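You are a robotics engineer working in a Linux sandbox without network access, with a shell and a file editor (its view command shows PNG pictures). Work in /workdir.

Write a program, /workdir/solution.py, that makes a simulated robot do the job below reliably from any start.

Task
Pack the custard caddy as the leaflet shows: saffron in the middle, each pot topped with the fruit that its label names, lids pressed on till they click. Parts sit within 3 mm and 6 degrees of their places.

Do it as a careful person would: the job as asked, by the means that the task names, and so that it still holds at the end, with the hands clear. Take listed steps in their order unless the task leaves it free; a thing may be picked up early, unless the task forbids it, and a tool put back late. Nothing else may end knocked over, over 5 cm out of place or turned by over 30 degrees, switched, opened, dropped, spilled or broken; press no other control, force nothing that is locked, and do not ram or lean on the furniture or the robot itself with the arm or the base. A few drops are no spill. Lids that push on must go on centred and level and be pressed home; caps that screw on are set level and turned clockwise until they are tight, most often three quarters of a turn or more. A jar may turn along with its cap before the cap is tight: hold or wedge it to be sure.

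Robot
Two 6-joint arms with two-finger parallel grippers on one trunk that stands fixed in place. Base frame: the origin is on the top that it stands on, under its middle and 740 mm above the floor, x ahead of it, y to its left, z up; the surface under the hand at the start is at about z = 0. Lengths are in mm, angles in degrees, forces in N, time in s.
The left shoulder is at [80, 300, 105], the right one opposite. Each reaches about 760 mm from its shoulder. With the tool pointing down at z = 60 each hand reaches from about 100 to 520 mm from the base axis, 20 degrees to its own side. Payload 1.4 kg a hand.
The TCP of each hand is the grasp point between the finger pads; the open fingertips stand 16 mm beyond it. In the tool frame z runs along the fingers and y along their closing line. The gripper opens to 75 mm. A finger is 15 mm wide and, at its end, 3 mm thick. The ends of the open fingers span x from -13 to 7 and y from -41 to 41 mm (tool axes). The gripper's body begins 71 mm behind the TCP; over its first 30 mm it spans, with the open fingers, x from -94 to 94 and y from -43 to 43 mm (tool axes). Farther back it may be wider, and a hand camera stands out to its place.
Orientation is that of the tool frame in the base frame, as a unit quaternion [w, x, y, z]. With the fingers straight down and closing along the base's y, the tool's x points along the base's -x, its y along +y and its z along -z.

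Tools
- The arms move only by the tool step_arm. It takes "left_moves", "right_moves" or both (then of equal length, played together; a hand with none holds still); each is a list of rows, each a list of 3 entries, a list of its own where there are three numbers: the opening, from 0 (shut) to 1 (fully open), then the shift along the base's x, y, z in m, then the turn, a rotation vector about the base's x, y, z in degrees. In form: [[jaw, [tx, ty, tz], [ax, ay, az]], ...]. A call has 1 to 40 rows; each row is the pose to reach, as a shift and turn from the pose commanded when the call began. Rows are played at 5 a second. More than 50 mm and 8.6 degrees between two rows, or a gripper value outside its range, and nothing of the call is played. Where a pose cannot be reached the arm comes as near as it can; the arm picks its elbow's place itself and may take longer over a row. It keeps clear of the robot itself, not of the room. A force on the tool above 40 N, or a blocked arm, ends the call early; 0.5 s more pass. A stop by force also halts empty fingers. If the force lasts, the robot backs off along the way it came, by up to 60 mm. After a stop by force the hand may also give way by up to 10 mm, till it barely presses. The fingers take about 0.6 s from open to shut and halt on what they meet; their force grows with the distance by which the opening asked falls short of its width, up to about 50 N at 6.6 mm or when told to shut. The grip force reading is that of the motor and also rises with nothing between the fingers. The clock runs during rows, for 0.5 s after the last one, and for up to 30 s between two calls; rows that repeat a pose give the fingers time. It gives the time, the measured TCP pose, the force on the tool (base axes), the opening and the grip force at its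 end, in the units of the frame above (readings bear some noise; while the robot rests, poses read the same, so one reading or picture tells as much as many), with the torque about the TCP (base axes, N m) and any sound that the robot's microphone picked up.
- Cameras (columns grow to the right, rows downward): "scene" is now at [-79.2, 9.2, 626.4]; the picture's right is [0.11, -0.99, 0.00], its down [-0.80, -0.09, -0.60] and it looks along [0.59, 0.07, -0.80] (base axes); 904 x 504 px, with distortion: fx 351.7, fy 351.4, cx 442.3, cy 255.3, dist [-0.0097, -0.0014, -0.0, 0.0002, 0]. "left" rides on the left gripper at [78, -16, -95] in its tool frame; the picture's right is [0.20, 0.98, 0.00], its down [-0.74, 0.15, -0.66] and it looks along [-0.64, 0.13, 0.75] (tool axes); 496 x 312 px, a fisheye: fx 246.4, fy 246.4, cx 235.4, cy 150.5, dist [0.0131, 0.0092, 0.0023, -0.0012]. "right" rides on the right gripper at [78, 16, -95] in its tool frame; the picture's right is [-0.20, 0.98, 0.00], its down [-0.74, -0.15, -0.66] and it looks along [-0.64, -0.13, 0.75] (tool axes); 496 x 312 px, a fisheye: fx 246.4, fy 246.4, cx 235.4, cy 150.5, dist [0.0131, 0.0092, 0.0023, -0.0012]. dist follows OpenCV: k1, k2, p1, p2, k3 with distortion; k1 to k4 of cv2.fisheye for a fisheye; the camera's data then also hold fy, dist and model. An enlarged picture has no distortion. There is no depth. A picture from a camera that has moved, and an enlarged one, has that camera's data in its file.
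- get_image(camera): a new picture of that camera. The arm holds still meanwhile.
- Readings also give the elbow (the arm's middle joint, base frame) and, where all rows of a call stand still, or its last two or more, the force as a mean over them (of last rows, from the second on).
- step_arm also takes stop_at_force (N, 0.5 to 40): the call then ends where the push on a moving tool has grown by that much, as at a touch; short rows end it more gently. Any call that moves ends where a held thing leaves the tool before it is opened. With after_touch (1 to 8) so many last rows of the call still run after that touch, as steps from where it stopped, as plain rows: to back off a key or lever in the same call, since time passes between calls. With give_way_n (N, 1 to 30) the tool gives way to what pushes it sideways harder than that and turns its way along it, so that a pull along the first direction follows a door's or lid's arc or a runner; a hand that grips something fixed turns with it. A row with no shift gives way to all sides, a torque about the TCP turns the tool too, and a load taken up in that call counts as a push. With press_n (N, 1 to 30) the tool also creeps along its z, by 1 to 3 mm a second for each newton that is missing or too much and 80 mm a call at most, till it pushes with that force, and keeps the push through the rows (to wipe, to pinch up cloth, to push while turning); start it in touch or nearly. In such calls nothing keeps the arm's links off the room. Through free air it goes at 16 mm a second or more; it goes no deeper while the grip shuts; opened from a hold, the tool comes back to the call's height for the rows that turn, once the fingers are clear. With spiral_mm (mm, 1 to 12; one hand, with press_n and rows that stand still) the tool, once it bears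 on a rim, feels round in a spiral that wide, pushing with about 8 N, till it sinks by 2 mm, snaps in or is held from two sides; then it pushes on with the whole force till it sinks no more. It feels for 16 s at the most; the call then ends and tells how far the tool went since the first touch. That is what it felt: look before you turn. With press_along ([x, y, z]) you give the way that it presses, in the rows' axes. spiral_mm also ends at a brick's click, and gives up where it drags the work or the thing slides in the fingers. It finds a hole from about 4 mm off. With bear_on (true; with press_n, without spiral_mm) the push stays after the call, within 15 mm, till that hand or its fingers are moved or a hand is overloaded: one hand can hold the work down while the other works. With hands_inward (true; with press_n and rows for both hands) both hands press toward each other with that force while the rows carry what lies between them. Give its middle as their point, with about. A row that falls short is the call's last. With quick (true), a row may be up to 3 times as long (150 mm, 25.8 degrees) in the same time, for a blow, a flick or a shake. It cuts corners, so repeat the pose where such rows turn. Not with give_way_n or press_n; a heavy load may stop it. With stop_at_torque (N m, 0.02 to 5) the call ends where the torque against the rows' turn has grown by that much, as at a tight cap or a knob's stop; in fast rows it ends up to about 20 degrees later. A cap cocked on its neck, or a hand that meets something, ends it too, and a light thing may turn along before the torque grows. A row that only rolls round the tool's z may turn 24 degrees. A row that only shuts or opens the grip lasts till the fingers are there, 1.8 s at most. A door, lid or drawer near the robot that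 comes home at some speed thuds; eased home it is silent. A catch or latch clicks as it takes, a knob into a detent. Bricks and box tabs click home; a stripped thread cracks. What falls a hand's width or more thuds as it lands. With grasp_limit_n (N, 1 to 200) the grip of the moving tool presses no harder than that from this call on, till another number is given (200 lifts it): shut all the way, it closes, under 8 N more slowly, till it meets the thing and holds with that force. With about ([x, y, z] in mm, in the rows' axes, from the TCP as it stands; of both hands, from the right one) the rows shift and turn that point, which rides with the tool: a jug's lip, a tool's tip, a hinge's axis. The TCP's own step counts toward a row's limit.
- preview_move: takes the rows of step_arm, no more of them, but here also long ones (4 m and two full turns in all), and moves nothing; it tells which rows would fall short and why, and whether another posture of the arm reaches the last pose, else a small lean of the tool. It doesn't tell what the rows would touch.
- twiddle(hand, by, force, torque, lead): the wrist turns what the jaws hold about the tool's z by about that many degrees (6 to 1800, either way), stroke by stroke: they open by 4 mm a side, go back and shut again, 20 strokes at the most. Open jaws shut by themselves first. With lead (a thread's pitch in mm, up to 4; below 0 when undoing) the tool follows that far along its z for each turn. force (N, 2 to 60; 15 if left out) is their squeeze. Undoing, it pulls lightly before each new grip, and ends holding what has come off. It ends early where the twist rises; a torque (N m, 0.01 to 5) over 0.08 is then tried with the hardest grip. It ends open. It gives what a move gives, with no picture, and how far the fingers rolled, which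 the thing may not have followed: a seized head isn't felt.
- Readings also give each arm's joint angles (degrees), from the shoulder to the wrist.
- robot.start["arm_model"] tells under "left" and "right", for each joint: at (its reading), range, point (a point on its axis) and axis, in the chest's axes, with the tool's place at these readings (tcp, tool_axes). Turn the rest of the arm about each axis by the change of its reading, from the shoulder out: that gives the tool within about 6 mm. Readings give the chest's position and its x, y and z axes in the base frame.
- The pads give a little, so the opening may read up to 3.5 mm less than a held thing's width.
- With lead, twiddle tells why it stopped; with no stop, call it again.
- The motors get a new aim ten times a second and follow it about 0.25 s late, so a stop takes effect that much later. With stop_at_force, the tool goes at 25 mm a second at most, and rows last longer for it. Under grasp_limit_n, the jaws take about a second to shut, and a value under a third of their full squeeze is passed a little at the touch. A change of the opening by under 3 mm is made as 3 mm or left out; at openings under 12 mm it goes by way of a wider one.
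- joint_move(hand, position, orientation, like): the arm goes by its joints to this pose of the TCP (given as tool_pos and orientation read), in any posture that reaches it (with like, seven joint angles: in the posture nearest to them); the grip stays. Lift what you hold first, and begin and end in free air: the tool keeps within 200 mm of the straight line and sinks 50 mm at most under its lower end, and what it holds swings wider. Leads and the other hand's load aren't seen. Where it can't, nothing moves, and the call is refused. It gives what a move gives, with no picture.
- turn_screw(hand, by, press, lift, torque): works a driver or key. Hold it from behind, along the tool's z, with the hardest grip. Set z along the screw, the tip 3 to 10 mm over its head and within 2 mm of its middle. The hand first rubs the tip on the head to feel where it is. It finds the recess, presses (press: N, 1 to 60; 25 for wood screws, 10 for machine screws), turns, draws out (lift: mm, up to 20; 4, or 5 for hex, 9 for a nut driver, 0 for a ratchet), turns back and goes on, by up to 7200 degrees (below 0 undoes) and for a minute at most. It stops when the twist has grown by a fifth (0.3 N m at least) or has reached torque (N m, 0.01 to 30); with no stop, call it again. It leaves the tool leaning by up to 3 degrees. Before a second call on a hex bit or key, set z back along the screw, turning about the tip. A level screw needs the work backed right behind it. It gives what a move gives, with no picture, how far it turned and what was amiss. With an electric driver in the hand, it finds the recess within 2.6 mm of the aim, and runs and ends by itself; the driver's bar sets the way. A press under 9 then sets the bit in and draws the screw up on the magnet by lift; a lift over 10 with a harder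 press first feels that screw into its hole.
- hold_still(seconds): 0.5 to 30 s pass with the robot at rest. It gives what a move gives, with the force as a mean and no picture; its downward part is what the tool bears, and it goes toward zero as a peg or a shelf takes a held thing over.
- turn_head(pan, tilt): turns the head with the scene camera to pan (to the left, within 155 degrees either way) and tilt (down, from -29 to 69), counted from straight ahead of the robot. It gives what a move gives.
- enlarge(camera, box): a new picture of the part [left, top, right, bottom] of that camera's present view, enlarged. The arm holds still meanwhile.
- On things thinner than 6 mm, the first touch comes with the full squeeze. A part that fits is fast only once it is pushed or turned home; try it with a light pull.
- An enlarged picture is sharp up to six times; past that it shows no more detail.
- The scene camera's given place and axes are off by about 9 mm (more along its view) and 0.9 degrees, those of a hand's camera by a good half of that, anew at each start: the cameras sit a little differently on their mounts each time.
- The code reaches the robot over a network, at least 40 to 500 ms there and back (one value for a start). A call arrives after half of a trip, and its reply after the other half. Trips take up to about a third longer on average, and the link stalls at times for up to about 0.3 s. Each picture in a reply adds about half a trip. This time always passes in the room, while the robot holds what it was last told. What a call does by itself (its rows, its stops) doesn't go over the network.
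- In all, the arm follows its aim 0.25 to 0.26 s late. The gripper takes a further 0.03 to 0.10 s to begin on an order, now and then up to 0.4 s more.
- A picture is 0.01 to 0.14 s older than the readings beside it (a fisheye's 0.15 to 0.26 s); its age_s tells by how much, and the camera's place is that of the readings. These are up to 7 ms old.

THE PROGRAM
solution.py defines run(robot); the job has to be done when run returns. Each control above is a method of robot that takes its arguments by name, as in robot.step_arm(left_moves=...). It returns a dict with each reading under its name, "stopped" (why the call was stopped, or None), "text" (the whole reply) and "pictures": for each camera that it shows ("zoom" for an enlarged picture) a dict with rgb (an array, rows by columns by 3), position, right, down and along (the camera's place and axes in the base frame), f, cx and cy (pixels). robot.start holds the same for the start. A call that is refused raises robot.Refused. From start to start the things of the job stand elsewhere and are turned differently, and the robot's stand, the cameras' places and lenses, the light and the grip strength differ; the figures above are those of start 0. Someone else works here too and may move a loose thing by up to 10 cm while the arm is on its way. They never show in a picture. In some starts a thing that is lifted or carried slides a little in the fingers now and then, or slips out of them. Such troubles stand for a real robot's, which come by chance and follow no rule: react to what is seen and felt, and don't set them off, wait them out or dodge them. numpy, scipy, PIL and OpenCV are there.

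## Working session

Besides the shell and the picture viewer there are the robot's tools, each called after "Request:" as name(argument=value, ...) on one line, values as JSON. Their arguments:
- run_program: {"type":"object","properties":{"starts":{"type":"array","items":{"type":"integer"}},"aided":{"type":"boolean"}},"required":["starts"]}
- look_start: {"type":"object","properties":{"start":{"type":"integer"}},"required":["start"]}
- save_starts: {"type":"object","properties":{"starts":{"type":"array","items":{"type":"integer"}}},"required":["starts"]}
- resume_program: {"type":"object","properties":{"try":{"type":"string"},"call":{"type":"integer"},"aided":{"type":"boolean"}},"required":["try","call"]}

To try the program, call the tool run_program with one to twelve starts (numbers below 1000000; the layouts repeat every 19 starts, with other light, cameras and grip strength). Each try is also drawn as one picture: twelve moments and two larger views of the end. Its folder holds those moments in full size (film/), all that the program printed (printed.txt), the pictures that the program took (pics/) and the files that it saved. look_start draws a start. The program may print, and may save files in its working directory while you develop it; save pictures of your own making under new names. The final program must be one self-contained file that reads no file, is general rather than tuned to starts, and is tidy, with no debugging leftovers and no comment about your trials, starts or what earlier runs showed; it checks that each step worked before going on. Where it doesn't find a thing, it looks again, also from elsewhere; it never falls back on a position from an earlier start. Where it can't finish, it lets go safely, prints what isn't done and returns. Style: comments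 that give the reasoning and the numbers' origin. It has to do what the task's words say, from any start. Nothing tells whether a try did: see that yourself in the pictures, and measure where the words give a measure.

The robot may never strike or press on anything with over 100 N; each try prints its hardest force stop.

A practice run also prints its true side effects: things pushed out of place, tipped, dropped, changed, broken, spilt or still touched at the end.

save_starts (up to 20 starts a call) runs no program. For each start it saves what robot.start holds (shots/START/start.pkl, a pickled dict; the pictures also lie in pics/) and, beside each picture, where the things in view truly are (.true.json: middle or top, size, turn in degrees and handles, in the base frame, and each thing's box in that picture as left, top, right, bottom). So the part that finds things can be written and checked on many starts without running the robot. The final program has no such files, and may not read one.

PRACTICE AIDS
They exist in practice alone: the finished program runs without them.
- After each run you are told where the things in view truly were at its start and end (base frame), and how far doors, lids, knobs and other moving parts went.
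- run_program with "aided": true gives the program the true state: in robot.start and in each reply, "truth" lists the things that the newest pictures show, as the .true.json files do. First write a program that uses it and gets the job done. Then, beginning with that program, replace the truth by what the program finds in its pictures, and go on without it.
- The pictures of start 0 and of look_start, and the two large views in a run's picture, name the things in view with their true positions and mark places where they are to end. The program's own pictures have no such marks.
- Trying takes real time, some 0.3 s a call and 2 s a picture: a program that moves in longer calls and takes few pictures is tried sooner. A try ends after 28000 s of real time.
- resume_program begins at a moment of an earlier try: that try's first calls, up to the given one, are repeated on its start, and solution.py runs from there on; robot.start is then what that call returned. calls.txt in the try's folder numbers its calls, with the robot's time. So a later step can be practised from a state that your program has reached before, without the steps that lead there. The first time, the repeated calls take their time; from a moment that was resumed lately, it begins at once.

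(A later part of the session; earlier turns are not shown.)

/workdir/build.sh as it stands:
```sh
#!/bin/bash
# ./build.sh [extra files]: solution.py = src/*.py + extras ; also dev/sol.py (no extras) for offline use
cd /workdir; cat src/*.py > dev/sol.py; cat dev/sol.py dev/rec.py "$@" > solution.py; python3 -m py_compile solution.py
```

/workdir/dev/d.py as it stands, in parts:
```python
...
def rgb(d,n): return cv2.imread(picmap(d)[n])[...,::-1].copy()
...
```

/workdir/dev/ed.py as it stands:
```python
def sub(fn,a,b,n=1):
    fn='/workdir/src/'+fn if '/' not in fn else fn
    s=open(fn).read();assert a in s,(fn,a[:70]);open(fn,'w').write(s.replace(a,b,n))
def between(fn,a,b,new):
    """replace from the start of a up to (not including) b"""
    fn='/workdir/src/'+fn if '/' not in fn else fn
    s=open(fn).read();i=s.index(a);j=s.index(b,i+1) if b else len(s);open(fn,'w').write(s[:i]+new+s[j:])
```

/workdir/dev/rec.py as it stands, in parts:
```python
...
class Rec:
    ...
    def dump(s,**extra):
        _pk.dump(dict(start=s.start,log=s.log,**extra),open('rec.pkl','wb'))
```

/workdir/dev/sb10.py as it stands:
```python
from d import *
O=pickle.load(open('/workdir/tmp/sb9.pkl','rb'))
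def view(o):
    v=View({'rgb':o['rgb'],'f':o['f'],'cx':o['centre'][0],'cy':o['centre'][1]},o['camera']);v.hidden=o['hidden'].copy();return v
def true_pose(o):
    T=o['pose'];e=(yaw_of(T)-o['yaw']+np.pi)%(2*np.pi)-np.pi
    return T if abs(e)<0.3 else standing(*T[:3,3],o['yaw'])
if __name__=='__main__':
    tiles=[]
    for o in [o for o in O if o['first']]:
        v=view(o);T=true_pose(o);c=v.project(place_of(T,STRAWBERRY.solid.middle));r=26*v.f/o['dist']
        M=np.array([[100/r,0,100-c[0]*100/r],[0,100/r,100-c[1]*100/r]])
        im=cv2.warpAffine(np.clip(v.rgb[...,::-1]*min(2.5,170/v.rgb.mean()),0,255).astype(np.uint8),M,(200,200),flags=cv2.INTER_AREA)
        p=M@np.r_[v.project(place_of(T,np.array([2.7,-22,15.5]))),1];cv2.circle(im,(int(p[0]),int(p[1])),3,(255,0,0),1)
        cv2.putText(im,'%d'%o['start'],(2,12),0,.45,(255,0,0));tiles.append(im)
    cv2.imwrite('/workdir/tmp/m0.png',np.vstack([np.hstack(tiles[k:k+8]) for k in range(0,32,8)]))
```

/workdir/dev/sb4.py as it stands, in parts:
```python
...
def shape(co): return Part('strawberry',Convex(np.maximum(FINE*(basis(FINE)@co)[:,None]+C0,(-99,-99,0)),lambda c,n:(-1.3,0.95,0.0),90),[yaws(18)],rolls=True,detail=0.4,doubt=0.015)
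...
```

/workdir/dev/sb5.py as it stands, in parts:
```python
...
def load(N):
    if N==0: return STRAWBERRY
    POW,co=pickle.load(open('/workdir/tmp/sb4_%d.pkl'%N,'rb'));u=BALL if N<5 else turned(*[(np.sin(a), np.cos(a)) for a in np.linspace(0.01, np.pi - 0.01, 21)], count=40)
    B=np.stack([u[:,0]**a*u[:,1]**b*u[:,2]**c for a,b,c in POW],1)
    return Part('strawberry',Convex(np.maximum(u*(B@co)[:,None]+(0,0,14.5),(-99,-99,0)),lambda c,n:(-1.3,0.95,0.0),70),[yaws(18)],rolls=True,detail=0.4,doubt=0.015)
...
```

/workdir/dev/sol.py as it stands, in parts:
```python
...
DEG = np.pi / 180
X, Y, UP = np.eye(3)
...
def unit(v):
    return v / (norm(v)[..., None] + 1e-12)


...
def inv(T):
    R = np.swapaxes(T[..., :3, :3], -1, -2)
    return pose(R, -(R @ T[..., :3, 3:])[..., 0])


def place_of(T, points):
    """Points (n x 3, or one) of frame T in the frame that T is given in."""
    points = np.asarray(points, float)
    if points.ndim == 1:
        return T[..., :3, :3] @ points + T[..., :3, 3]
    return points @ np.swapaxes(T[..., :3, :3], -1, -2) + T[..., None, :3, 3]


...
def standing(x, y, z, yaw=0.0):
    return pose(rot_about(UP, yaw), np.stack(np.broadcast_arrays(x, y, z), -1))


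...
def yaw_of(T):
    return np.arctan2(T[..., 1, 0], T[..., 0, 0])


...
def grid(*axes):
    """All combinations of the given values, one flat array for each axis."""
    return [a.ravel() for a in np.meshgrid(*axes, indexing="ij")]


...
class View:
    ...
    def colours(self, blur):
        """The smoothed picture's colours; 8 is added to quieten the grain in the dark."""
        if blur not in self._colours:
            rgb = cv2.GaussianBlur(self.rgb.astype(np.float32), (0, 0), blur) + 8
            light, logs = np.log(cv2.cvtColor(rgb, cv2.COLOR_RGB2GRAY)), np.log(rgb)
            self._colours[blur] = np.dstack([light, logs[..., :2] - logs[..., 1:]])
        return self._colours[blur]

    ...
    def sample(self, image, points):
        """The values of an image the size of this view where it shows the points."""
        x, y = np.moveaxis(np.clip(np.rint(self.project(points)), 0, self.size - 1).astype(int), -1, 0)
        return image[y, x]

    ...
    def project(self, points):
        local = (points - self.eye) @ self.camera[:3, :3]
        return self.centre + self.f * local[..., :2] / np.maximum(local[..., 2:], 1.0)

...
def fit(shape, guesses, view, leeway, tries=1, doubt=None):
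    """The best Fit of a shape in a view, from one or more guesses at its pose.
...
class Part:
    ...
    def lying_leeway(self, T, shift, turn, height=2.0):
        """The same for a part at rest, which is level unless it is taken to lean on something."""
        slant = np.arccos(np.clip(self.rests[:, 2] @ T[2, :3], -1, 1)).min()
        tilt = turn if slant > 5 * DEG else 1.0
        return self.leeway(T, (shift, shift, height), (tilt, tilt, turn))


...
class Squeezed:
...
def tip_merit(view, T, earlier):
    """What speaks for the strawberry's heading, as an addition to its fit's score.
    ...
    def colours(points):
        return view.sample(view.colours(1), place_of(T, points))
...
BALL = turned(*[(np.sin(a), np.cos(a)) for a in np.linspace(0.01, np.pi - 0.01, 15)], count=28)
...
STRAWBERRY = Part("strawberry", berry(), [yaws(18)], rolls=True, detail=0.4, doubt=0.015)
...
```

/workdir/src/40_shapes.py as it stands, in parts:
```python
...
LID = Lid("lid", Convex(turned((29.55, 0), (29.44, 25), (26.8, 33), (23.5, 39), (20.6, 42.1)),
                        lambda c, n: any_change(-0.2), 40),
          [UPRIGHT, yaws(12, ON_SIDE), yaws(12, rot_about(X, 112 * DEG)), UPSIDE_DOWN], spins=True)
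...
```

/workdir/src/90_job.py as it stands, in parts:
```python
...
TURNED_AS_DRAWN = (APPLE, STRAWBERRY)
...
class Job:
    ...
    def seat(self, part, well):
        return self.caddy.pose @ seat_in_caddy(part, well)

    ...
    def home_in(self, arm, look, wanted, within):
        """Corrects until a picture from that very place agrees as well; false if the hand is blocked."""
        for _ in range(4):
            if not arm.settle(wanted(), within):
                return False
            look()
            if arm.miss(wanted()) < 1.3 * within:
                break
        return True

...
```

```bash
cd /workdir; python3 - <<'E'
import cv2,numpy as np,glob
h=400
f=lambda im:cv2.resize(im,(int(im.shape[1]*h/im.shape[0]),h))
L=[f(cv2.imread(glob.glob('runs/069_start334/dbg_%04d_*strawberry.jpg'%k)[0])) for k in (284,287,310)]
cv2.imwrite('tmp/m0.png',np.hstack(L))
E
grep -n "def tip_merit" -A32 src/*.py; grep -n "STRAWBERRY" src/*.py | head -30; grep -n "def resting_guesses" -A28 src/*.py
```

```text
src/40_shapes.py:228:def tip_merit(view, T, earlier):
src/40_shapes.py-229-    """What speaks for the strawberry's heading, as an addition to its fit's score.
src/40_shapes.py-230-
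src/40_shapes.py-231-    Its outline is a rounded triangle, and a wrong corner may fit better by 0.04. The earlier
src/40_shapes.py-232-    heading is worth that much, and leaves where they would show are worth more. They aren't
src/40_shapes.py-233-    red, and unlike a shadow they are darker than the berry.
src/40_shapes.py-234-    """
src/40_shapes.py-235-    def colours(points):
src/40_shapes.py-236-        return view.sample(view.colours(1), place_of(T, points))
src/40_shapes.py-237-    leaves = np.vstack([ring(2, 0, 6), ring(4.5, 0, 12)]) @ ON_SIDE.T + (2.7, -15.2, 15.5)
src/40_shapes.py-238-    light, red, _ = (colours(leaves) - np.median(colours(9 * BALL + 14 * UP), 0)).T
src/40_shapes.py-239-    facing = -unit(place_of(inv(T), view.eye))[1]
src/40_shapes.py-240-    green = np.mean((red < -0.5) & (light < 0))
src/40_shapes.py-241-    return (green - 0.15) * np.clip(2 * facing + 0.5, 0, 0.6) + 0.03 * T[:3, 1] @ earlier[:3, 1]
src/40_shapes.py-242-
src/40_shapes.py-243-
src/40_shapes.py-244-def turned_over(T):
src/40_shapes.py-245-    """The other pose in which the banana slice fills the same space."""
src/40_shapes.py-246-    return T @ pose(UPSIDE_DOWN, 2 * BANANA.solid.middle)
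src/40_shapes.py-247-
src/40_shapes.py-248-
src/40_shapes.py-249-def seeds_on_top(view, T):
src/40_shapes.py-250-    """The banana slice's pose with its seeds toward its own z; unchanged if no face is in full view.
src/40_shapes.py-251-
src/40_shapes.py-252-    Six seeds lie 3.4 mm from the middle of one face, and the other face is plain. The ring is
src/40_shapes.py-253-    sought at every turn and up to 2.5 mm off. Where it is, five of its dots are darker than their
src/40_shapes.py-254-    gaps by 0.09 or more; on the plain face the grain makes up to 0.03 of that.
src/40_shapes.py-255-    """
src/40_shapes.py-256-    facing = T if place_of(inv(T), view.eye)[2] > BANANA.solid.middle[2] else turned_over(T)
src/40_shapes.py-257-    face = facing @ pose(p=2 * BANANA.solid.middle)
src/40_shapes.py-258-    if unit(place_of(inv(face), view.eye))[2] < 0.3 or not view.shows(place_of(face, ring(6, 0))).all():
src/40_shapes.py-259-        return T
src/40_shapes.py-260-    # The face is redrawn square on, at two pixels a millimetre.
src/40_shapes.py:287:STRAWBERRY = Part("strawberry", berry(), [yaws(18)], rolls=True, detail=0.4, doubt=0.015)
src/80_plan.py:105:         STRAWBERRY: holds(STRAWBERRY, 30, 1, 14.5, 5.5, 5, 1),
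src/90_job.py:7:FRUITS = {"apple": APPLE, "banana": BANANA, "strawberry": STRAWBERRY, "grape": GRAPE}
src/90_job.py:9:TURNED_AS_DRAWN = (APPLE, STRAWBERRY)
src/90_job.py:272:                    + (tip_merit(view, f.pose, thing.pose) if part is STRAWBERRY else 0))
src/90_job.py:332:        if thing.shape is STRAWBERRY or (thing.shape is BANANA and abs(thing.pose[2, 2]) < 0.7):
src/70_survey.py:135:def resting_guesses(part, view, point, supports, rests):
src/70_survey.py-136-    """Poses that put a part on the line of sight to a point; at a board's edge it may lean."""
src/70_survey.py-137-    middle, leans = view.point_at_height(view.project(point), part.solid.middle[2] + 5), [np.eye(3)]
src/70_survey.py-138-    for thing in [] if part.rolls else supports:
src/70_survey.py-139-        local = thing.own(middle) - thing.shape.solid.middle
src/70_survey.py-140-        beyond = abs(local[:2]) - thing.shape.solid.half[:2]
src/70_survey.py-141-        # The edge bears the part somewhere between its middle and its rim.
src/70_survey.py-142-        slant = np.arcsin(min(2 * thing.shape.solid.half[2] / (1.6 * part.solid.half[0]), 0.6))
src/70_survey.py-143-        for k in np.flatnonzero((beyond > -12) & (beyond.max() < 2 * part.solid.half[0])):
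src/70_survey.py-144-            leans.append(rot(slant * np.sign(local[k]) * np.cross(UP, thing.pose[:3, k])))
src/70_survey.py-145-    return np.array([laid_down(part, pose(lean @ R, middle - lean @ R @ part.solid.middle), view.eye, supports)
src/70_survey.py-146-                     for lean in leans for R in rests])
src/70_survey.py-147-
src/70_survey.py-148-
src/70_survey.py-149-def overlap(view, part, T, patch):
src/70_survey.py-150-    """Intersection over union of a part's silhouette and a patch (a convex polygon of pixels)."""
src/70_survey.py-151-    outline = cv2.convexHull(view.project(place_of(T, part.hull.cloud)).astype(np.float32))
src/70_survey.py-152-    common = cv2.intersectConvexConvex(outline, patch)[0]
src/70_survey.py-153-    return common / (cv2.contourArea(outline) + cv2.contourArea(patch) - common)
src/70_survey.py-154-
src/70_survey.py-155-
src/70_survey.py-156-def likeness(view, part, T):
src/70_survey.py-157-    """How well the hues of the faces that show agree with the picture, from 0 to 1."""
src/70_survey.py-158-    hull, faces = part.hull, part.hull.fair_sample
src/70_survey.py-159-    sight = unit(place_of(inv(T), view.eye)[..., None, :] - hull.centres[faces])
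src/70_survey.py-160-    facing = np.maximum(np.sum(sight * hull.planes[faces, :3], -1), 0)
src/70_survey.py-161-    points = place_of(T, 0.85 * hull.centres[faces] + 0.15 * part.solid.middle)
src/70_survey.py-162-    seen = view.sample(view.against_table, points)[..., 1:]
src/70_survey.py-163-    if part is LID:
```

View /workdir/tmp/m0.png

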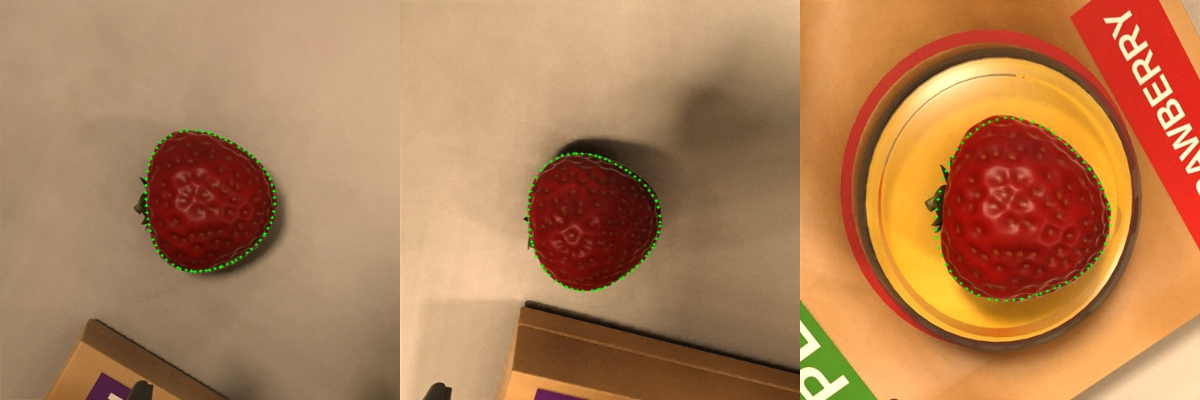

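```bash
cd /workdir/dev; cat sb12.py; for d in ../runs/068_* ../runs/069_*; do echo -n "$(basename $d) "; grep -E "(inspect|placed|plan) strawberry" $d/trace.txt | head -3 | sed -E 's/.*(plan).*/P/; s/.*inspect strawberry sc ([0-9.]+).*\[[^]]*\] \[(.*)\] tilt.*/\1:\2/' | tr -s ' ' | tr '\n' '|'; grep "placed strawberry" $d/trace.txt | head -1 | sed -E 's/.*local[^]]*\] (yaw -?[0-9]+).*/ \1/'; done
```

```text
from sb10 import *
import os
part=STRAWBERRY;fn='/workdir/tmp/sb12.pkl'
S=[o for o in O if o['first']]+[o for o in O if o['tag']=='placed' and o['dist']>160]
if not os.path.exists(fn):
    FF=[]
    for o in S:
        v=view(o);v.plain=o['first'];T=true_pose(o);G=standing(*T[:3,3],np.arange(18)*20*DEG+7*DEG)
        FF.append([(f.score*f.shown,f.pose) for f in [fit(part,g,v,part.lying_leeway(g,4,8,2.0 if o['first'] else .5),2) for g in G]])
    pickle.dump(FF,open(fn,'wb'))
FF=pickle.load(open(fn,'rb'));V=[view(o) for o in S]
def tm(view,T,blur,lt,rd,base,y,wt):
    def colours(points): return view.sample(view.colours(blur), place_of(T, points))
    leaves = np.vstack([ring(2, 0, 6), ring(4.5, 0, 12)]) @ ON_SIDE.T + (2.7, y, 15.5)
    light, red, _ = (colours(leaves) - np.median(colours(9 * BALL + 14 * UP), 0)).T
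    facing = -unit(place_of(inv(T), view.eye))[1]
    return (np.mean((red < rd) & (light < lt)) - base) * np.clip(facing + 0.25, 0, 0.3)*wt
res=[]
import itertools
for a in itertools.product((1,2),(.6,.4,.2,0),(-.3,-.5),(0.3,0.15,0),(-14.5,-15.2,-16),(1,2)):
    M=[]
    for o,F,v in zip(S,FF,V):
        e=np.array([abs((yaw_of(T)-o['yaw']+np.pi)%(2*np.pi)-np.pi)/DEG for s,T in F]);sc=np.array([s+tm(v,T,*a) if s>max(F,key=lambda f:f[0])[0]-.2 else -1 for s,T in F])
        M.append(sc[e<15].max()-sc[e>40].max())
    M=np.array(M);res.append((np.exp(-M/.04).mean(),a,np.sort(M[:32])[:6].round(2),np.sort(M[32:])[:6].round(2)))
for r in sorted(res,key=lambda r:r[0])[:10]+[r for r in res if r[1]==(2,.6,-.5,.3,-15.2,1)]: print('%.3f'%r[0],*r[1:])
068_start320 P|0.85: 0. 0. -2.3|0.82: 0. 0. -11.3| yaw 8
068_start321 P|0.82:0. 0. 1.4|0.58:0. 0. 3.8| yaw 5
068_start322 P|0.74: 0. 0. 125.|0.80:0. 0. 0.6| yaw 5
068_start323 P|0.81: 0. 0. -0.4|0.58:0. 0. 2.4| yaw -3
068_start324 068_start325 P|0.76:0. 0. 1.5|0.73: 0. 0. -2.4| yaw 4
068_start326 P|0.76: -0. -0. -127.|0.59: 0. 0. -9.4| yaw -132
068_start328 P|0.84:0. 0. 0.5|0.76:0. 0. 3.9| yaw -2
069_start330 P|0.81: 0. 0. -0.9|0.64: 0. 0. -3.1| yaw -1
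069_start331 P|0.75: 0. 0. -2.9|0.71: 0. 0. -0.1| yaw 1
069_start332 P|0.67: 0. 0. -8.2|0.68:0. 0. 5.3| yaw 0
069_start333 P|0.83: 0. 0. -1.4|0.68: 0. 0. -0.2| yaw -2
069_start334 P|0.80:0. 0. 0.1|0.77: -0. -0. -129.5| yaw 121
069_start335 P|0.74:0. 0. 5.9|0.64:0. 0. 0.7| yaw -1
069_start336 P|0.85: 0. 0. -0.9|0.67:0. 0. 4.1| yaw -5
069_start337 P|0.79:0. 0. 1.2|0.58:0. 0. 2.| yaw -1
069_start338 P|0.80:0. 0. 3.2|0.85: 0. 0. -2.5| yaw -1
069_start339 P|0.83:0. 0. 0.1|0.83:0. 0. 1.| yaw 2
```

```bash
cd /workdir/dev; cat sb10.py; sed -n 205,227p ../src/40_shapes.py; for d in ../runs/06[12789]_*; do grep "placed strawberry" $d/trace.txt | sed -E 's/.*local[^]]*\] yaw (-?[0-9]+).*yaw (-?[0-9]+)/\1,\2/' | grep -v placed | head -2 | tr '\n' ' '; echo -n "| "; done
```

```text
from d import *
O=pickle.load(open('/workdir/tmp/sb9.pkl','rb'))
def view(o):
    v=View({'rgb':o['rgb'],'f':o['f'],'cx':o['centre'][0],'cy':o['centre'][1]},o['camera']);v.hidden=o['hidden'].copy();return v
def true_pose(o):
    T=o['pose'];e=(yaw_of(T)-o['yaw']+np.pi)%(2*np.pi)-np.pi
    return T if abs(e)<0.3 else standing(*T[:3,3],o['yaw'])
if __name__=='__main__':
    tiles=[]
    for o in [o for o in O if o['first']]:
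        v=view(o);T=true_pose(o);c=v.project(place_of(T,STRAWBERRY.solid.middle));r=26*v.f/o['dist']
        M=np.array([[100/r,0,100-c[0]*100/r],[0,100/r,100-c[1]*100/r]])
        im=cv2.warpAffine(np.clip(v.rgb[...,::-1]*min(2.5,170/v.rgb.mean()),0,255).astype(np.uint8),M,(200,200),flags=cv2.INTER_AREA)
        p=M@np.r_[v.project(place_of(T,np.array([2.7,-22,15.5]))),1];cv2.circle(im,(int(p[0]),int(p[1])),3,(255,0,0),1)
        cv2.putText(im,'%d'%o['start'],(2,12),0,.45,(255,0,0));tiles.append(im)
    cv2.imwrite('/workdir/tmp/m0.png',np.vstack([np.hstack(tiles[k:k+8]) for k in range(0,32,8)]))


def wedge(radius, angle, half_length, long_radius, skin, flesh):
    """A piece of an ellipsoid with cut ends. It lies on a cut face, its skin toward +y."""
    x, swing = grid(np.linspace(-half_length, half_length, 13), np.linspace(0, angle, 9))
    r = radius * np.sqrt(1 - (x / long_radius) ** 2)
    cloud = np.vstack([np.stack([x, r * np.cos(swing), r * np.sin(swing)], 1), [-half_length * X, half_length * X]])
    cuts = np.array([X, -X, -UP, [0, -np.sin(angle), np.cos(angle)]])
    return Convex(cloud - Y * radius / 2,
                  lambda c, n: np.where((n @ cuts.T).max(1, keepdims=True) > 0.999, flesh, skin), 80)


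def berry():
    """The strawberry's radius is a quartic in the direction. Its tip points along +y, away from the green leaves."""
    x, y, z = BALL.T
    even = [[15.63, -2.98, -1.15, 3.34, 0.64], [1.16, 0.92, -4.07, 0.3, 0], [-0.3, 0.18, 2.57, 0, 0],
            [-0.93, -1.04, 0, 0, 0]]
    odd = [[-0.85, 1.64, 2.87, -2.97], [-1.39, -2.4, 1.08, 0], [0.33, -1.76, 0, 0], [0.37, 0, 0, 0]]
    radius = polyval2d(x, y, even) + z * polyval2d(x, y, odd)
    cloud = np.maximum(BALL * radius[:, None] + 14.5 * UP, (-99, -99, 0))
    return Convex(cloud, lambda c, n: (-1.3, 0.95, 0.0), 70)


-1,-4 -1,-1 | 0,3 0,0 | 5,9 5,1 | -7,-9 -7,-3 | -1,0 -1,3 | 0,4 0,1 | -3,-4 -3,-4 | 0,2 0,-3 | -1,-3 -1,-2 | 2,3 2,3 | 0,0 0,-0 | -3,-3 0,7 | -3,-5 -3,-4 | 5,-1 5,6 | -4,-3 -4,-5 | 1,3 1,1 | 1,4 1,1 | -1,2 -1,1 | -2,-2 -2,-2 | 2,4 2,3 | 2,1 2,3 | 2,5 2,2 | -4,-7 -4,-4 | -5,-1 -5,-5 | -3,-3 -3,-3 | -6,-4 -6,-7 | -2,-4 -2,-1 | 123,-2 123,-2 | -2,-8 -2,-2 | -1,1 -1,1 | -2,0 -2,-3 | -2,-8 -2,-2 | 8,1 8,8 | 5,6 5,5 | 5,6 5,5 | -3,-1 -3,-3 | | 4,-19 22,-6 | -132,15 -132,8 | -2,-1 -2,1 | -1,-0 -1,-1 | 1,-0 1,-0 | 0,3 0,-0 | -2,-3 -2,-0 | 121,-3 121,-4 | -1,-2 -1,-2 | -5,-6 -5,-5 | -1,-2 -1,-1 | -1,-1 -1,-1 | 2,-1 2,-1 | 
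```

```bash
cd /workdir/dev; cat sb9.py
```

```text
from ap1 import *
import glob
out=[]
for n in (61,62,67):
  for d in sorted(glob.glob('/workdir/runs/%03d_start*'%n)):
    s=int(d.split('start')[1]);E,r=entries(n,s,('placed','inspect','caddy'));C=true_caddy(r);cad=None;first=True
    for e in E:
        if e['tag']=='caddy': cad=e['pose'];continue
        if e['name']!='strawberry': continue
        th=[x for x in r['log'][e['n']-1][2].get('truth',[]) if x['name']==NM['strawberry']]
        if not th: continue
        v=e['view'];mid=place_of(e['pose'],STRAWBERRY.solid.middle);el=np.arcsin(unit(v.eye-mid)[2])/DEG
        yaw=th[0]['yaw']*DEG-yaw_of(C)+yaw_of(cad)
        out.append(dict(run=n,start=s,n=e['n'],tag=e['tag'],first=first,rgb=v.rgb,camera=v.camera,f=v.f,centre=v.centre,hidden=v.hidden,pose=e['pose'],guess=e['guess'],yaw=yaw,el=el,dist=norm(v.eye-mid),tilt=th[0]['tilt']));first=False
pickle.dump(out,open('/workdir/tmp/sb9.pkl','wb'))
for nm,sel in (('first',lambda o:o['first']),('near',lambda o:o['tag']=='inspect' and not o['first']),('top',lambda o:o['tag']=='placed' and o['dist']>160),('rel',lambda o:o['tag']=='placed' and o['dist']<160)):
    L=[o for o in out if sel(o)];print(nm,len(L),'el',np.percentile([o['el'] for o in L],[0,50,100]).round(),'yaw err',[int(round(((yaw_of(o['pose'])-o['yaw'])/DEG+180)%360-180)) for o in L])
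```

```bash
cd /workdir/dev; sed -i 's/for n in (61,62,67):/for n in (61,62,67,68,69):/; s/    s=int(d.split(.start.)\[1\]);E,r=entries(n,s,(.placed.,.inspect.,.caddy.));C=true_caddy(r)/&/' sb9.py; timeout 550 python3 sb9.py | cut -c1-400
cat > sb13.py <<'E'
from sb10 import *
tiles=[]
for o in [o for o in O if o['first'] and o['run']>=68]+[o for o in O if o['tag']=='placed' and o['dist']>160 and o['run']>=69][:7]:
    v=view(o);T=true_pose(o);c=v.project(place_of(T,STRAWBERRY.solid.middle));r=27*v.f/o['dist']
    M=np.array([[100/r,0,100-c[0]*100/r],[0,100/r,100-c[1]*100/r]])
    im=cv2.warpAffine(np.clip(v.rgb[...,::-1]*min(2.5,170/v.rgb.mean()),0,255).astype(np.uint8),M,(200,200),flags=cv2.INTER_AREA)
    cv2.putText(im,'%d el%d'%(o['start'],o['el']),(2,12),0,.45,(255,0,0));tiles.append(im)
while len(tiles)%6: tiles.append(0*tiles[0])
cv2.imwrite('/workdir/tmp/m0.png',np.vstack([np.hstack(tiles[k:k+6]) for k in range(0,len(tiles),6)]))
E
python3 sb13.py
```

```text
first 49 el [48. 54. 85.] yaw err [-2, 3, 2, 0, -1, 1, 1, 2, 0, 4, -1, 1, -1, 1, -4, 2, 1, -1, 2, -3, -1, 1, -1, -125, 2, 0, -2, -129, 3, 0, 4, 4, 0, 1, 0, 1, 1, -126, 1, 1, 0, -6, -1, 1, 4, -1, -1, 2, 0]
near 148 el [35. 48. 85.] yaw err [-2, 0, 2, -2, 1, 0, 0, 6, -2, -2, 1, -2, 2, -1, 0, 0, 0, 0, 3, -2, 1, 1, -2, 3, 1, 3, 0, -6, -4, 1, 1, 0, -1, 1, -2, -1, -1, -1, 0, 1, -3, -4, -1, -3, -1, -5, -1, 1, -123, -123, -1, -3, 1, 5, -1, 2, 0, 5, 0, 0, -127, -123, 1, 2, -1, 1, 1, 2, -1, 1, -11, -5, -5, 5, 0, -6, 0, 0, -1, 3, 0, 3, -1, 1, 3, -13, 2, 8, 7, -29, -31, -32, -28, -25, -35, -28, -31, -28, -135,
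top 97 el [58. 83. 85.] yaw err [0, 1, -4, 3, 3, 1, -1, -1, -3, -1, 1, -1, 1, -1, -1, 1, -4, -3, -1, -1, -1, 0, 0, 0, -1, 0, 1, 1, 1, 0, 1, -1, 1, 0, -4, -4, 0, 0, -1, -1, 0, -124, -124, 0, 1, -1, 0, -1, -1, -2, -1, -21, 0, -1, -1, 0, -1, -1, -2, 0, 0, 0, 0, 0, 0, 0, 0, 0, -32, -32, -27, -32, -28, 141, 146, 146, 147, 146, 146, 146, 146, 138, 3, 3, 0, 0, -1, 0, 1, -125, -124, -1, -1, 0, 0, -4, -3]
rel 58 el [35. 39. 61.] yaw err [-3, 3, 3, -3, 1, 4, -1, 2, -3, 1, 0, 0, 6, -2, -6, 1, 2, 3, 3, 0, 2, -1, 2, -3, 4, -1, 2, -3, -124, -6, 1, 2, -6, -8, 1, 1, 2, -23, -28, -33, -34, -19, -21, -29, 148, 136, 1, 0, -2, 3, -1, -124, -120, -1, -2, -1, 0, -4]
```

View /workdir/tmp/m0.png

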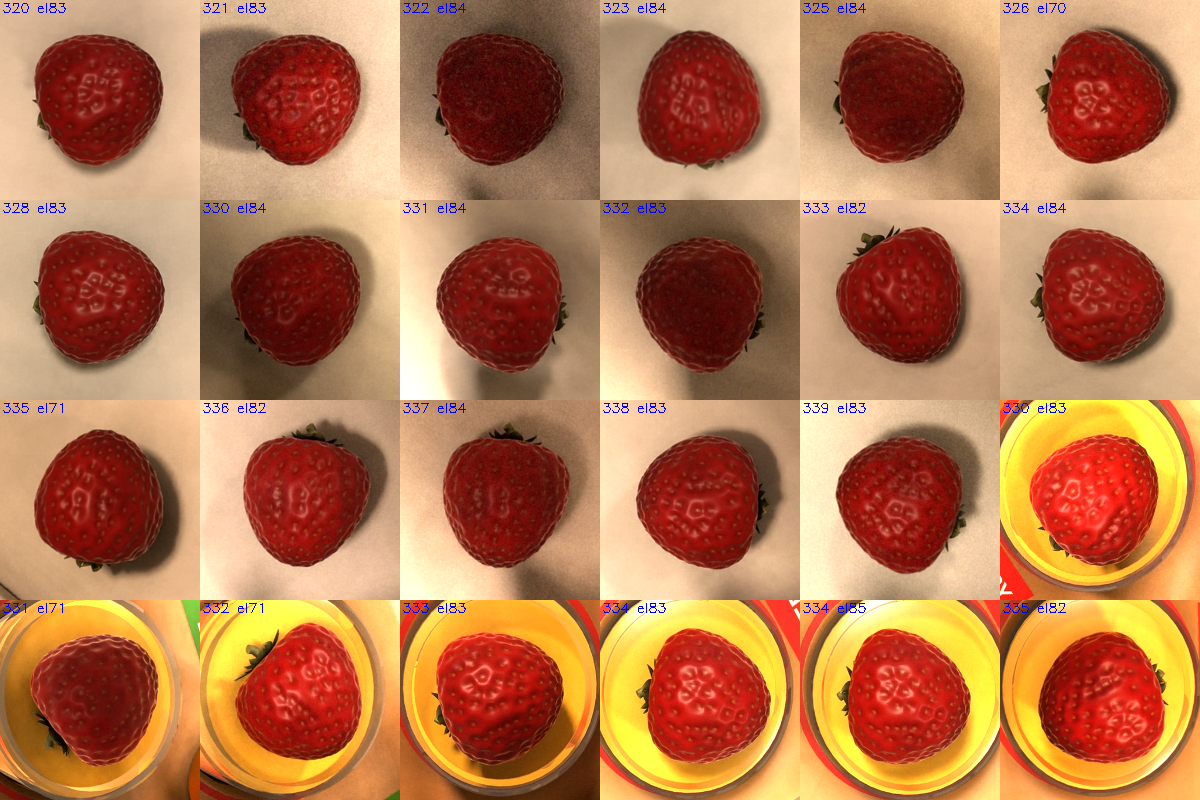

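```bash
cd /workdir/dev; cat > sb14.py <<'E'
from sb10 import *
import os,itertools
part=STRAWBERRY;fn='/workdir/tmp/sb14.pkl'
seen={};S=[]
for o in O:
    if o['tilt']>3: continue
    k=(o['run'],o['start']);c=seen[k]=seen.get(k,-1)+1
    if c==0 or (c==1 and o['run']>=68): o['kind']='first' if o['el']<68 else 'top';S.append(o)
    elif o['tag']=='placed' and o['dist']>160 and seen.get((k,'p'),0)<1: seen[k,'p']=1;o['kind']='pot';S.append(o)
if not os.path.exists(fn):
    FF=[]
    for o in S:
        v=view(o);v.plain=o['kind']!='pot';T=true_pose(o);G=standing(*T[:3,3],np.arange(18)*20*DEG+7*DEG)
        FF.append([(f.score*f.shown,f.pose) for f in [fit(part,g,v,part.lying_leeway(g,4,8,2.0 if v.plain else .5),2) for g in G]])
    pickle.dump(FF,open(fn,'wb'))
FF=pickle.load(open(fn,'rb'));V=[view(o) for o in S]
def rough(view,T,blur,ys,step,cap):
    x,y=np.meshgrid(np.arange(-5,10.5,step),ys);P=np.stack([x,y,15.5+0*x],-1)
    c=view.sample(view.colours(blur),place_of(T,P.reshape(-1,3))).reshape(*x.shape,3)
    body=np.median(view.sample(view.colours(blur),place_of(T,9*BALL+14*UP)),0)
    notred=(c[...,1]-body[1]<-0.4);ok=notred[:,1:]&notred[:,:-1]
    return np.mean(np.minimum(abs(np.diff(c[...,0],axis=1)),cap)*ok)
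if __name__=='__main__':
  for a in [(1,(-15.5,-16.5,-17.5),1,.3),(1.5,(-15.5,-16.5,-17.5),1,.3),(1,(-14.5,-15.5,-16.5,-17.5),1,.3),(1,(-14.5,-15.5,-16.5,-17.5),1.5,.5),(1,(-13.5,-14.5,-15.5,-16.5),1,.3)]:
    print(a)
    for kind in ('top','pot','first'):
        R=[];W=[];D=[]
        for o,F,v in zip(S,FF,V):
            if o['kind']!=kind: continue
            e=np.array([abs((yaw_of(T)-o['yaw']+np.pi)%(2*np.pi)-np.pi)/DEG for s,T in F]);sc=np.array([s for s,T in F])
            if not (e<15).any(): continue
            i=np.argmax(np.where(e<15,sc,-1));w=np.flatnonzero((e>40)&(sc>sc[i]-.15))
            R.append(rough(v,F[i][1],*a));W.append(max([rough(v,F[k][1],*a) for k in w]+[0]))
        print(' ',kind,len(R),'right',np.percentile(R,[0,5,25,50,100]),'wrong',np.percentile(W,[50,75,95,100]),'diff',np.sort(np.array(R)-W)[:4])
E
timeout 580 python3 sb14.py
```

```text
(1, (-15.5, -16.5, -17.5), 1, 0.3)
  top 22 right [0.06  0.066 0.083 0.108 0.144] wrong [0.05  0.083 0.108 0.131] diff [-0.044 -0.019 -0.015 -0.009]
  pot 47 right [0.06  0.069 0.083 0.102 0.174] wrong [0.05  0.062 0.093 0.125] diff [-0.019 -0.014 -0.014 -0.009]
  first 44 right [0.013 0.026 0.067 0.108 0.181] wrong [0.053 0.093 0.13  0.143] diff [-0.113 -0.106 -0.077 -0.051]
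(1.5, (-15.5, -16.5, -17.5), 1, 0.3)
  top 22 right [0.058 0.064 0.082 0.103 0.135] wrong [0.045 0.076 0.099 0.11 ] diff [-0.034 -0.009 -0.002  0.007]
  pot 47 right [0.055 0.068 0.082 0.099 0.171] wrong [0.048 0.059 0.085 0.117] diff [-0.005 -0.004  0.     0.01 ]
  first 44 right [0.014 0.025 0.06  0.105 0.155] wrong [0.053 0.081 0.106 0.119] diff [-0.092 -0.082 -0.048 -0.043]
(1, (-14.5, -15.5, -16.5, -17.5), 1, 0.3)
  top 22 right [0.056 0.059 0.078 0.101 0.15 ] wrong [0.051 0.078 0.112 0.116] diff [-0.034 -0.012 -0.01  -0.008]
  pot 47 right [0.054 0.064 0.082 0.107 0.174] wrong [0.049 0.062 0.097 0.106] diff [-0.022 -0.015 -0.012 -0.007]
  first 44 right [0.01  0.02  0.051 0.108 0.167] wrong [0.049 0.074 0.102 0.128] diff [-0.107 -0.085 -0.057 -0.039]
(1, (-14.5, -15.5, -16.5, -17.5), 1.5, 0.5)
  top 22 right [0.075 0.081 0.118 0.15  0.206] wrong [0.073 0.098 0.158 0.162] diff [-0.05  -0.008 -0.003  0.006]
  pot 47 right [0.058 0.114 0.13  0.16  0.263] wrong [0.071 0.082 0.124 0.139] diff [-0.023 -0.013 -0.007  0.013]
  first 44 right [0.015 0.023 0.079 0.149 0.232] wrong [0.072 0.103 0.133 0.148] diff [-0.123 -0.117 -0.055 -0.044]
(1, (-13.5, -14.5, -15.5, -16.5), 1, 0.3)
  top 22 right [0.05  0.054 0.087 0.1   0.157] wrong [0.063 0.076 0.101 0.112] diff [-0.031  0.002  0.003  0.003]
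  pot 47 right [0.037 0.065 0.087 0.117 0.158] wrong [0.048 0.062 0.099 0.105] diff [-0.037 -0.016 -0.015 -0.011]
  first 44 right [0.    0.004 0.045 0.096 0.15 ] wrong [0.045 0.058 0.075 0.092] diff [-0.092 -0.059 -0.019 -0.017]
```

```bash
cd /workdir/dev; cat > sb15.py <<'E'
from sb14 import *
def teeth(view,T,blur,ys,k,cap,floor,rd=-0.4):
    x,y=np.meshgrid(np.arange(-5,10.5,.5),ys);P=np.stack([x,y,15.5+0*x],-1).reshape(-1,3)
    col=lambda P:view.sample(view.colours(blur),place_of(T,P))
    c=col(P);fl=np.minimum(col(P+k*X),col(P-k*X))
    body=np.median(col(9*BALL+14*UP),0)
    return np.mean(np.clip((fl-c)[:,0]-floor,0,cap)/cap*(c[:,1]-body[1]<rd))
def table(f):
    out={}
    for kind in ('top','pot','first'):
        R=[];W=[];N=[];D=[]
        for o,F,v in zip(S,FF,V):
            if o['kind']!=kind: continue
            e=np.array([abs((yaw_of(T)-o['yaw']+np.pi)%(2*np.pi)-np.pi)/DEG for s,T in F]);sc=np.array([s for s,T in F])
            if not (e<15).any(): continue
            i=np.argmax(np.where(e<15,sc,-1));w=np.flatnonzero((e>60)&(sc>sc[i]-.1))
            R.append(f(v,F[i][1]));W.append(max([f(v,F[k][1]) for k in w]+[0]));N.append(o['start'])
        out[kind]=np.array(R),np.array(W),np.array(N)
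    return out
if __name__=='__main__':
  res=[]
  for a in itertools.product((1,),((-15.5,-16,-16.5,-17,-17.5),(-14.5,-15,-15.5,-16,-16.5,-17,-17.5,-18,-18.5)),(1.5,2.5,4),(.2,.4),(.05,.12,.2)):
    t=table(lambda v,T:teeth(v,T,*a));R,W=[np.r_[t['top'][i],t['pot'][i]] for i in (0,1)]
    print(a[1][0],a[2:],'right',np.percentile(R,[0,5,50]),'wrong',np.percentile(W,[50,90,100]),'mindiff %.3f'%((R-W).min()/np.median(R)),'| first right',np.percentile(t['first'][0],[5,50]),'wrong',np.percentile(t['first'][1],[90,100]))
E
timeout 580 python3 sb15.py
```

```text
-15.5 (1.5, 0.2, 0.05) right [0.029 0.051 0.103] wrong [0.002 0.032 0.056] mindiff 0.104 | first right [0.    0.096] wrong [0.093 0.112]
-15.5 (1.5, 0.2, 0.12) right [0.016 0.04  0.08 ] wrong [0.    0.018 0.031] mindiff 0.167 | first right [0.    0.056] wrong [0.057 0.071]
-15.5 (1.5, 0.2, 0.2) right [0.007 0.025 0.059] wrong [0.    0.01  0.023] mindiff 0.112 | first right [0.    0.032] wrong [0.03  0.049]
-15.5 (1.5, 0.4, 0.05) right [0.018 0.037 0.076] wrong [0.001 0.018 0.031] mindiff 0.196 | first right [0.    0.056] wrong [0.054 0.069]
-15.5 (1.5, 0.4, 0.12) right [0.01  0.027 0.06 ] wrong [0.    0.011 0.021] mindiff 0.150 | first right [0.    0.035] wrong [0.032 0.049]
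-15.5 (1.5, 0.4, 0.2) right [0.004 0.016 0.046] wrong [0.    0.005 0.015] mindiff 0.078 | first right [0.    0.021] wrong [0.015 0.036]
-15.5 (2.5, 0.2, 0.05) right [0.032 0.067 0.132] wrong [0.008 0.033 0.055] mindiff -0.134 | first right [0.    0.111] wrong [0.115 0.161]
-15.5 (2.5, 0.2, 0.12) right [0.027 0.045 0.104] wrong [0.002 0.022 0.031] mindiff -0.022 | first right [0.    0.078] wrong [0.072 0.127]
-15.5 (2.5, 0.2, 0.2) right [0.022 0.025 0.088] wrong [0.    0.012 0.021] mindiff 0.132 | first right [0.    0.051] wrong [0.04  0.093]
-15.5 (2.5, 0.4, 0.05) right [0.026 0.046 0.101] wrong [0.004 0.022 0.034] mindiff -0.001 | first right [0.    0.076] wrong [0.066 0.118]
-15.5 (2.5, 0.4, 0.12) right [0.022 0.029 0.084] wrong [0.001 0.015 0.019] mindiff 0.090 | first right [0.    0.053] wrong [0.041 0.092]
-15.5 (2.5, 0.4, 0.2) right [0.012 0.019 0.067] wrong [0.    0.007 0.015] mindiff 0.174 | first right [0.    0.031] wrong [0.021 0.071]
-15.5 (4, 0.2, 0.05) right [0.046 0.077 0.166] wrong [0.016 0.068 0.097] mindiff -0.064 | first right [0.    0.121] wrong [0.138 0.169]
-15.5 (4, 0.2, 0.12) right [0.031 0.052 0.137] wrong [0.007 0.048 0.069] mindiff 0.035 | first right [0.    0.082] wrong [0.099 0.143]
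-15.5 (4, 0.2, 0.2) right [0.016 0.043 0.114] wrong [0.003 0.04  0.05 ] mindiff 0.062 | first right [0.    0.047] wrong [0.067 0.108]
-15.5 (4, 0.4, 0.05) right [0.027 0.057 0.133] wrong [0.008 0.048 0.064] mindiff -0.025 | first right [0.    0.079] wrong [0.092 0.13 ]
-15.5 (4, 0.4, 0.12) right [0.017 0.042 0.111] wrong [0.004 0.033 0.046] mindiff 0.024 | first right [0.    0.052] wrong [0.065 0.109]
-15.5 (4, 0.4, 0.2) right [0.008 0.029 0.087] wrong [0.002 0.025 0.038] mindiff 0.040 | first right [0.   0.03] wrong [0.041 0.085]
-14.5 (1.5, 0.2, 0.05) right [0.025 0.033 0.078] wrong [0.003 0.027 0.039] mindiff 0.062 | first right [0.001 0.076] wrong [0.071 0.093]
-14.5 (1.5, 0.2, 0.12) right [0.012 0.027 0.06 ] wrong [0.001 0.016 0.025] mindiff 0.178 | first right [0.    0.048] wrong [0.045 0.065]
-14.5 (1.5, 0.2, 0.2) right [0.004 0.015 0.044] wrong [0.    0.007 0.017] mindiff 0.090 | first right [0.    0.025] wrong [0.022 0.046]
-14.5 (1.5, 0.4, 0.05) right [0.013 0.025 0.058] wrong [0.002 0.015 0.024] mindiff 0.166 | first right [0.001 0.051] wrong [0.042 0.062]
-14.5 (1.5, 0.4, 0.12) right [0.006 0.018 0.043] wrong [0.    0.008 0.016] mindiff 0.144 | first right [0.    0.028] wrong [0.026 0.043]
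-14.5 (1.5, 0.4, 0.2) right [0.002 0.01  0.031] wrong [0.    0.004 0.011] mindiff 0.063 | first right [0.    0.014] wrong [0.012 0.029]
-14.5 (2.5, 0.2, 0.05) right [0.019 0.047 0.088] wrong [0.006 0.034 0.059] mindiff -0.358 | first right [0.    0.086] wrong [0.077 0.144]
-14.5 (2.5, 0.2, 0.12) right [0.015 0.035 0.074] wrong [0.001 0.019 0.032] mindiff -0.231 | first right [0.    0.061] wrong [0.043 0.11 ]
-14.5 (2.5, 0.2, 0.2) right [0.012 0.022 0.058] wrong [0.    0.01  0.019] mindiff 0.006 | first right [0.    0.033] wrong [0.023 0.08 ]
-14.5 (2.5, 0.4, 0.05) right [0.015 0.034 0.069] wrong [0.003 0.018 0.03 ] mindiff -0.173 | first right [0.   0.06] wrong [0.042 0.102]
-14.5 (2.5, 0.4, 0.12) right [0.012 0.024 0.058] wrong [0.001 0.01  0.018] mindiff -0.064 | first right [0.    0.036] wrong [0.024 0.082]
-14.5 (2.5, 0.4, 0.2) right [0.006 0.015 0.046] wrong [0.    0.005 0.012] mindiff 0.075 | first right [0.    0.022] wrong [0.012 0.063]
-14.5 (4, 0.2, 0.05) right [0.025 0.048 0.121] wrong [0.014 0.046 0.091] mindiff -0.184 | first right [0.    0.102] wrong [0.123 0.184]
-14.5 (4, 0.2, 0.12) right [0.017 0.03  0.101] wrong [0.005 0.032 0.047] mindiff -0.052 | first right [0.    0.068] wrong [0.088 0.156]
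-14.5 (4, 0.2, 0.2) right [0.009 0.024 0.089] wrong [0.002 0.023 0.029] mindiff 0.015 | first right [0.    0.035] wrong [0.057 0.123]
-14.5 (4, 0.4, 0.05) right [0.015 0.034 0.1  ] wrong [0.007 0.031 0.047] mindiff -0.101 | first right [0.    0.069] wrong [0.081 0.145]
-14.5 (4, 0.4, 0.12) right [0.01  0.024 0.087] wrong [0.002 0.023 0.028] mindiff -0.028 | first right [0.    0.039] wrong [0.055 0.122]
-14.5 (4, 0.4, 0.2) right [0.004 0.018 0.072] wrong [0.001 0.015 0.021] mindiff 0.010 | first right [0.    0.021] wrong [0.033 0.099]
```

```bash
cd /workdir/dev; cat > sb16.py <<'E'
from sb15 import *
YS=(-15.5,-16,-16.5,-17,-17.5)
D=[]
for o,F,v in zip(S,FF,V):
    e=np.array([abs((yaw_of(T)-o['yaw']+np.pi)%(2*np.pi)-np.pi)/DEG for s,T in F]);sc=np.array([s for s,T in F])
    if not (e<15).any(): continue
    g=np.array([tip_merit(v,T,0*T) for s,T in F]);t=np.array([teeth(v,T,1,YS,1.5,.4,.05) for s,T in F]);t2=np.array([teeth(v,T,1,YS,1.5,.2,.12) for s,T in F])
    fa=np.array([-unit(place_of(inv(T),v.eye))[1] for s,T in F])
    D.append((o,e,sc,g,t,t2,fa))
for w1,w2,w3,pw in itertools.product((0,.3,1),(0,2,4),(0,2,4),(1,)):
    if (w2 and w3) or not (w1 or w2 or w3): continue
    M={k:[] for k in ('top','pot','first')};E=[]
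    for o,e,sc,g,t,t2,fa in D:
        s=sc+w1*g+w2*np.minimum(t,.06)+w3*np.minimum(t2,.06);M[o['kind']].append(s[e<15].max()-s[e>40].max())
        if o['kind']!='first': E.append(e[np.argmax(s)])
    print(w1,w2,w3,*[np.sort(M[k])[:4].round(2) for k in M],np.sort(E)[-4:].round())
E
timeout 580 python3 sb16.py
```

```text
0 0 2 [0.09 0.14 0.15 0.16] [0.07 0.09 0.1  0.1 ] [-0.06 -0.03 -0.01 -0.01] [4. 4. 6. 6.]
0 0 4 [0.19 0.21 0.22 0.22] [0.13 0.14 0.14 0.15] [-0.18 -0.12 -0.07 -0.03] [4. 6. 6. 7.]
0 2 0 [0.1  0.13 0.15 0.16] [0.07 0.08 0.1  0.1 ] [-0.06 -0.03 -0.01 -0.01] [4. 4. 6. 6.]
0 4 0 [0.19 0.2  0.2  0.23] [0.12 0.14 0.15 0.16] [-0.17 -0.11 -0.06 -0.04] [4. 6. 6. 7.]
0.3 0 0 [-0.03  0.08  0.09  0.09] [0.04 0.05 0.06 0.07] [-0.03 -0.02  0.01  0.01] [  4.   6.   6. 124.]
0.3 0 2 [0.07 0.15 0.16 0.17] [0.11 0.11 0.14 0.15] [-0.05 -0.03 -0.02 -0.01] [4. 4. 6. 6.]
0.3 0 4 [0.17 0.2  0.23 0.23] [0.13 0.15 0.16 0.19] [-0.17 -0.13 -0.05 -0.03] [4. 6. 6. 7.]
0.3 2 0 [0.08 0.15 0.15 0.17] [0.1  0.12 0.13 0.15] [-0.05 -0.03 -0.02 -0.01] [4. 4. 6. 6.]
0.3 4 0 [0.17 0.18 0.21 0.23] [0.12 0.16 0.16 0.2 ] [-0.17 -0.13 -0.05 -0.03] [4. 6. 6. 7.]
1 0 0 [-0.07  0.07  0.07  0.12] [0.06 0.07 0.07 0.11] [-0.08 -0.02  0.01  0.02] [  6.   8.   8. 124.]
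1 0 2 [0.03 0.11 0.11 0.18] [0.08 0.11 0.13 0.15] [-0.08 -0.05 -0.05  0.01] [6. 6. 8. 8.]
1 0 4 [0.13 0.14 0.16 0.24] [0.1  0.13 0.18 0.19] [-0.17 -0.16 -0.08 -0.03] [6. 7. 8. 8.]
1 2 0 [0.03 0.09 0.11 0.18] [0.08 0.12 0.12 0.16] [-0.08 -0.05 -0.05  0.02] [6. 6. 8. 8.]
1 4 0 [0.11 0.13 0.16 0.23] [0.09 0.13 0.18 0.2 ] [-0.17 -0.16 -0.08 -0.01] [6. 7. 8. 8.]
```

```bash
cd /workdir; cat > dev/e_g.py <<'E'
from ed import *
between('40_shapes.py','def tip_merit','def turned_over','''def tip_merit(view, T, earlier):
    """What speaks for the strawberry's heading, as an addition to its fit's score.

    Its outline is a rounded triangle, and a wrong corner may fit better by 0.04. From above, the
    leaves tell: they stand out as teeth under 3 mm wide that aren't red, where a shadow would be
    smooth. From lower down they may be hidden, so the earlier heading counts instead.
    """
    def colours(points):
        return view.sample(view.colours(1), place_of(T, points))
    if unit(view.eye - T[:3, 3])[2] < 0.9:
        return 0.15 * T[:3, 1] @ earlier[:3, 1]
    x, y = grid(np.arange(-5, 10.5, 0.5), np.arange(-17.5, -15, 0.5))
    leaves = np.stack([x, y, 15.5 + 0 * x], 1)
    darker = (np.minimum(colours(leaves - 1.5 * X), colours(leaves + 1.5 * X)) - colours(leaves))[:, 0]
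    not_red = colours(leaves)[:, 1] < np.median(colours(9 * BALL + 14 * UP)[:, 1]) - 0.4
    return min(7.5 * np.mean(np.clip(darker - 0.05, 0, 0.4) * not_red), 0.18) + 0.01 * T[:3, 1] @ earlier[:3, 1]


''')
sub('90_job.py','''            return False
        if part is not LID or self.press''','''            return False
        if part in TURNED_AS_DRAWN and not refusals:
            # A heading is measured to about a degree. A wrong one earns a second laying, but no third.
            return abs(yaw_of(inv(self.seat(part, well)) @ thing.pose)) < 5 * DEG
        if part is not LID or self.press''')
E
cd dev; python3 e_g.py; cd ..; awk 'length > 120' src/*.py; ./build.sh dev/trace.py; grep -n "def grid" -A4 src/*.py; grep -n "def yaw_of" -A5 src/*.py; grep -n "def seat_in_caddy" -A14 src/*.py
cd dev; cat > sb17.py <<'E'
from sb14 import *
M={k:[] for k in ('top','pot','first')}
for o,F,v in zip(S,FF,V):
    e=np.array([abs((yaw_of(T)-o['yaw']+np.pi)%(2*np.pi)-np.pi)/DEG for s,T in F]);sc=np.array([s for s,T in F])
    if not (e<15).any(): continue
    ear=standing(0,0,0,o['yaw']+(0 if o['kind']=='first' else 125*DEG))
    s=sc+np.array([tip_merit(v,T,ear) for _,T in F]);M[o['kind']].append((round(s[e<15].max()-s[e>40].max(),2),round(o['el'])))
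for k in M: print(k,sorted(M[k])[:6])
E
python3 sb17.py
```

```text
src/10_geometry.py:96:def grid(*axes):
src/10_geometry.py-97-    """All combinations of the given values, one flat array for each axis."""
src/10_geometry.py-98-    return [a.ravel() for a in np.meshgrid(*axes, indexing="ij")]
src/10_geometry.py-99-
src/10_geometry.py:79:def yaw_of(T):
src/10_geometry.py-80-    return np.arctan2(T[..., 1, 0], T[..., 0, 0])
src/10_geometry.py-81-
src/10_geometry.py-82-
src/10_geometry.py-83-def least_turn(a, b):
src/10_geometry.py-84-    """The smallest rotation that takes direction a to direction b."""
src/40_shapes.py:294:def seat_in_caddy(part, well):
src/40_shapes.py-295-    x, y = WELLS.get(well, (0, 0))
src/40_shapes.py-296-    z = {TIN: 0, POT: 0, LID: SHOULDER}.get(part, CUSTARD_TOP)
src/40_shapes.py-297-    return standing(x, y, WELL_FLOOR + z)
top [(np.float64(0.14), 71), (np.float64(0.16), 76), (np.float64(0.17), 69), (np.float64(0.19), 71), (np.float64(0.19), 74), (np.float64(0.2), 84)]
pot [(np.float64(-0.17), 62), (np.float64(-0.13), 62), (np.float64(-0.13), 62), (np.float64(-0.12), 62), (np.float64(-0.08), 62), (np.float64(-0.02), 58)]
first [(np.float64(0.2), 52), (np.float64(0.21), 52), (np.float64(0.21), 53), (np.float64(0.23), 52), (np.float64(0.23), 53), (np.float64(0.23), 53)]
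```

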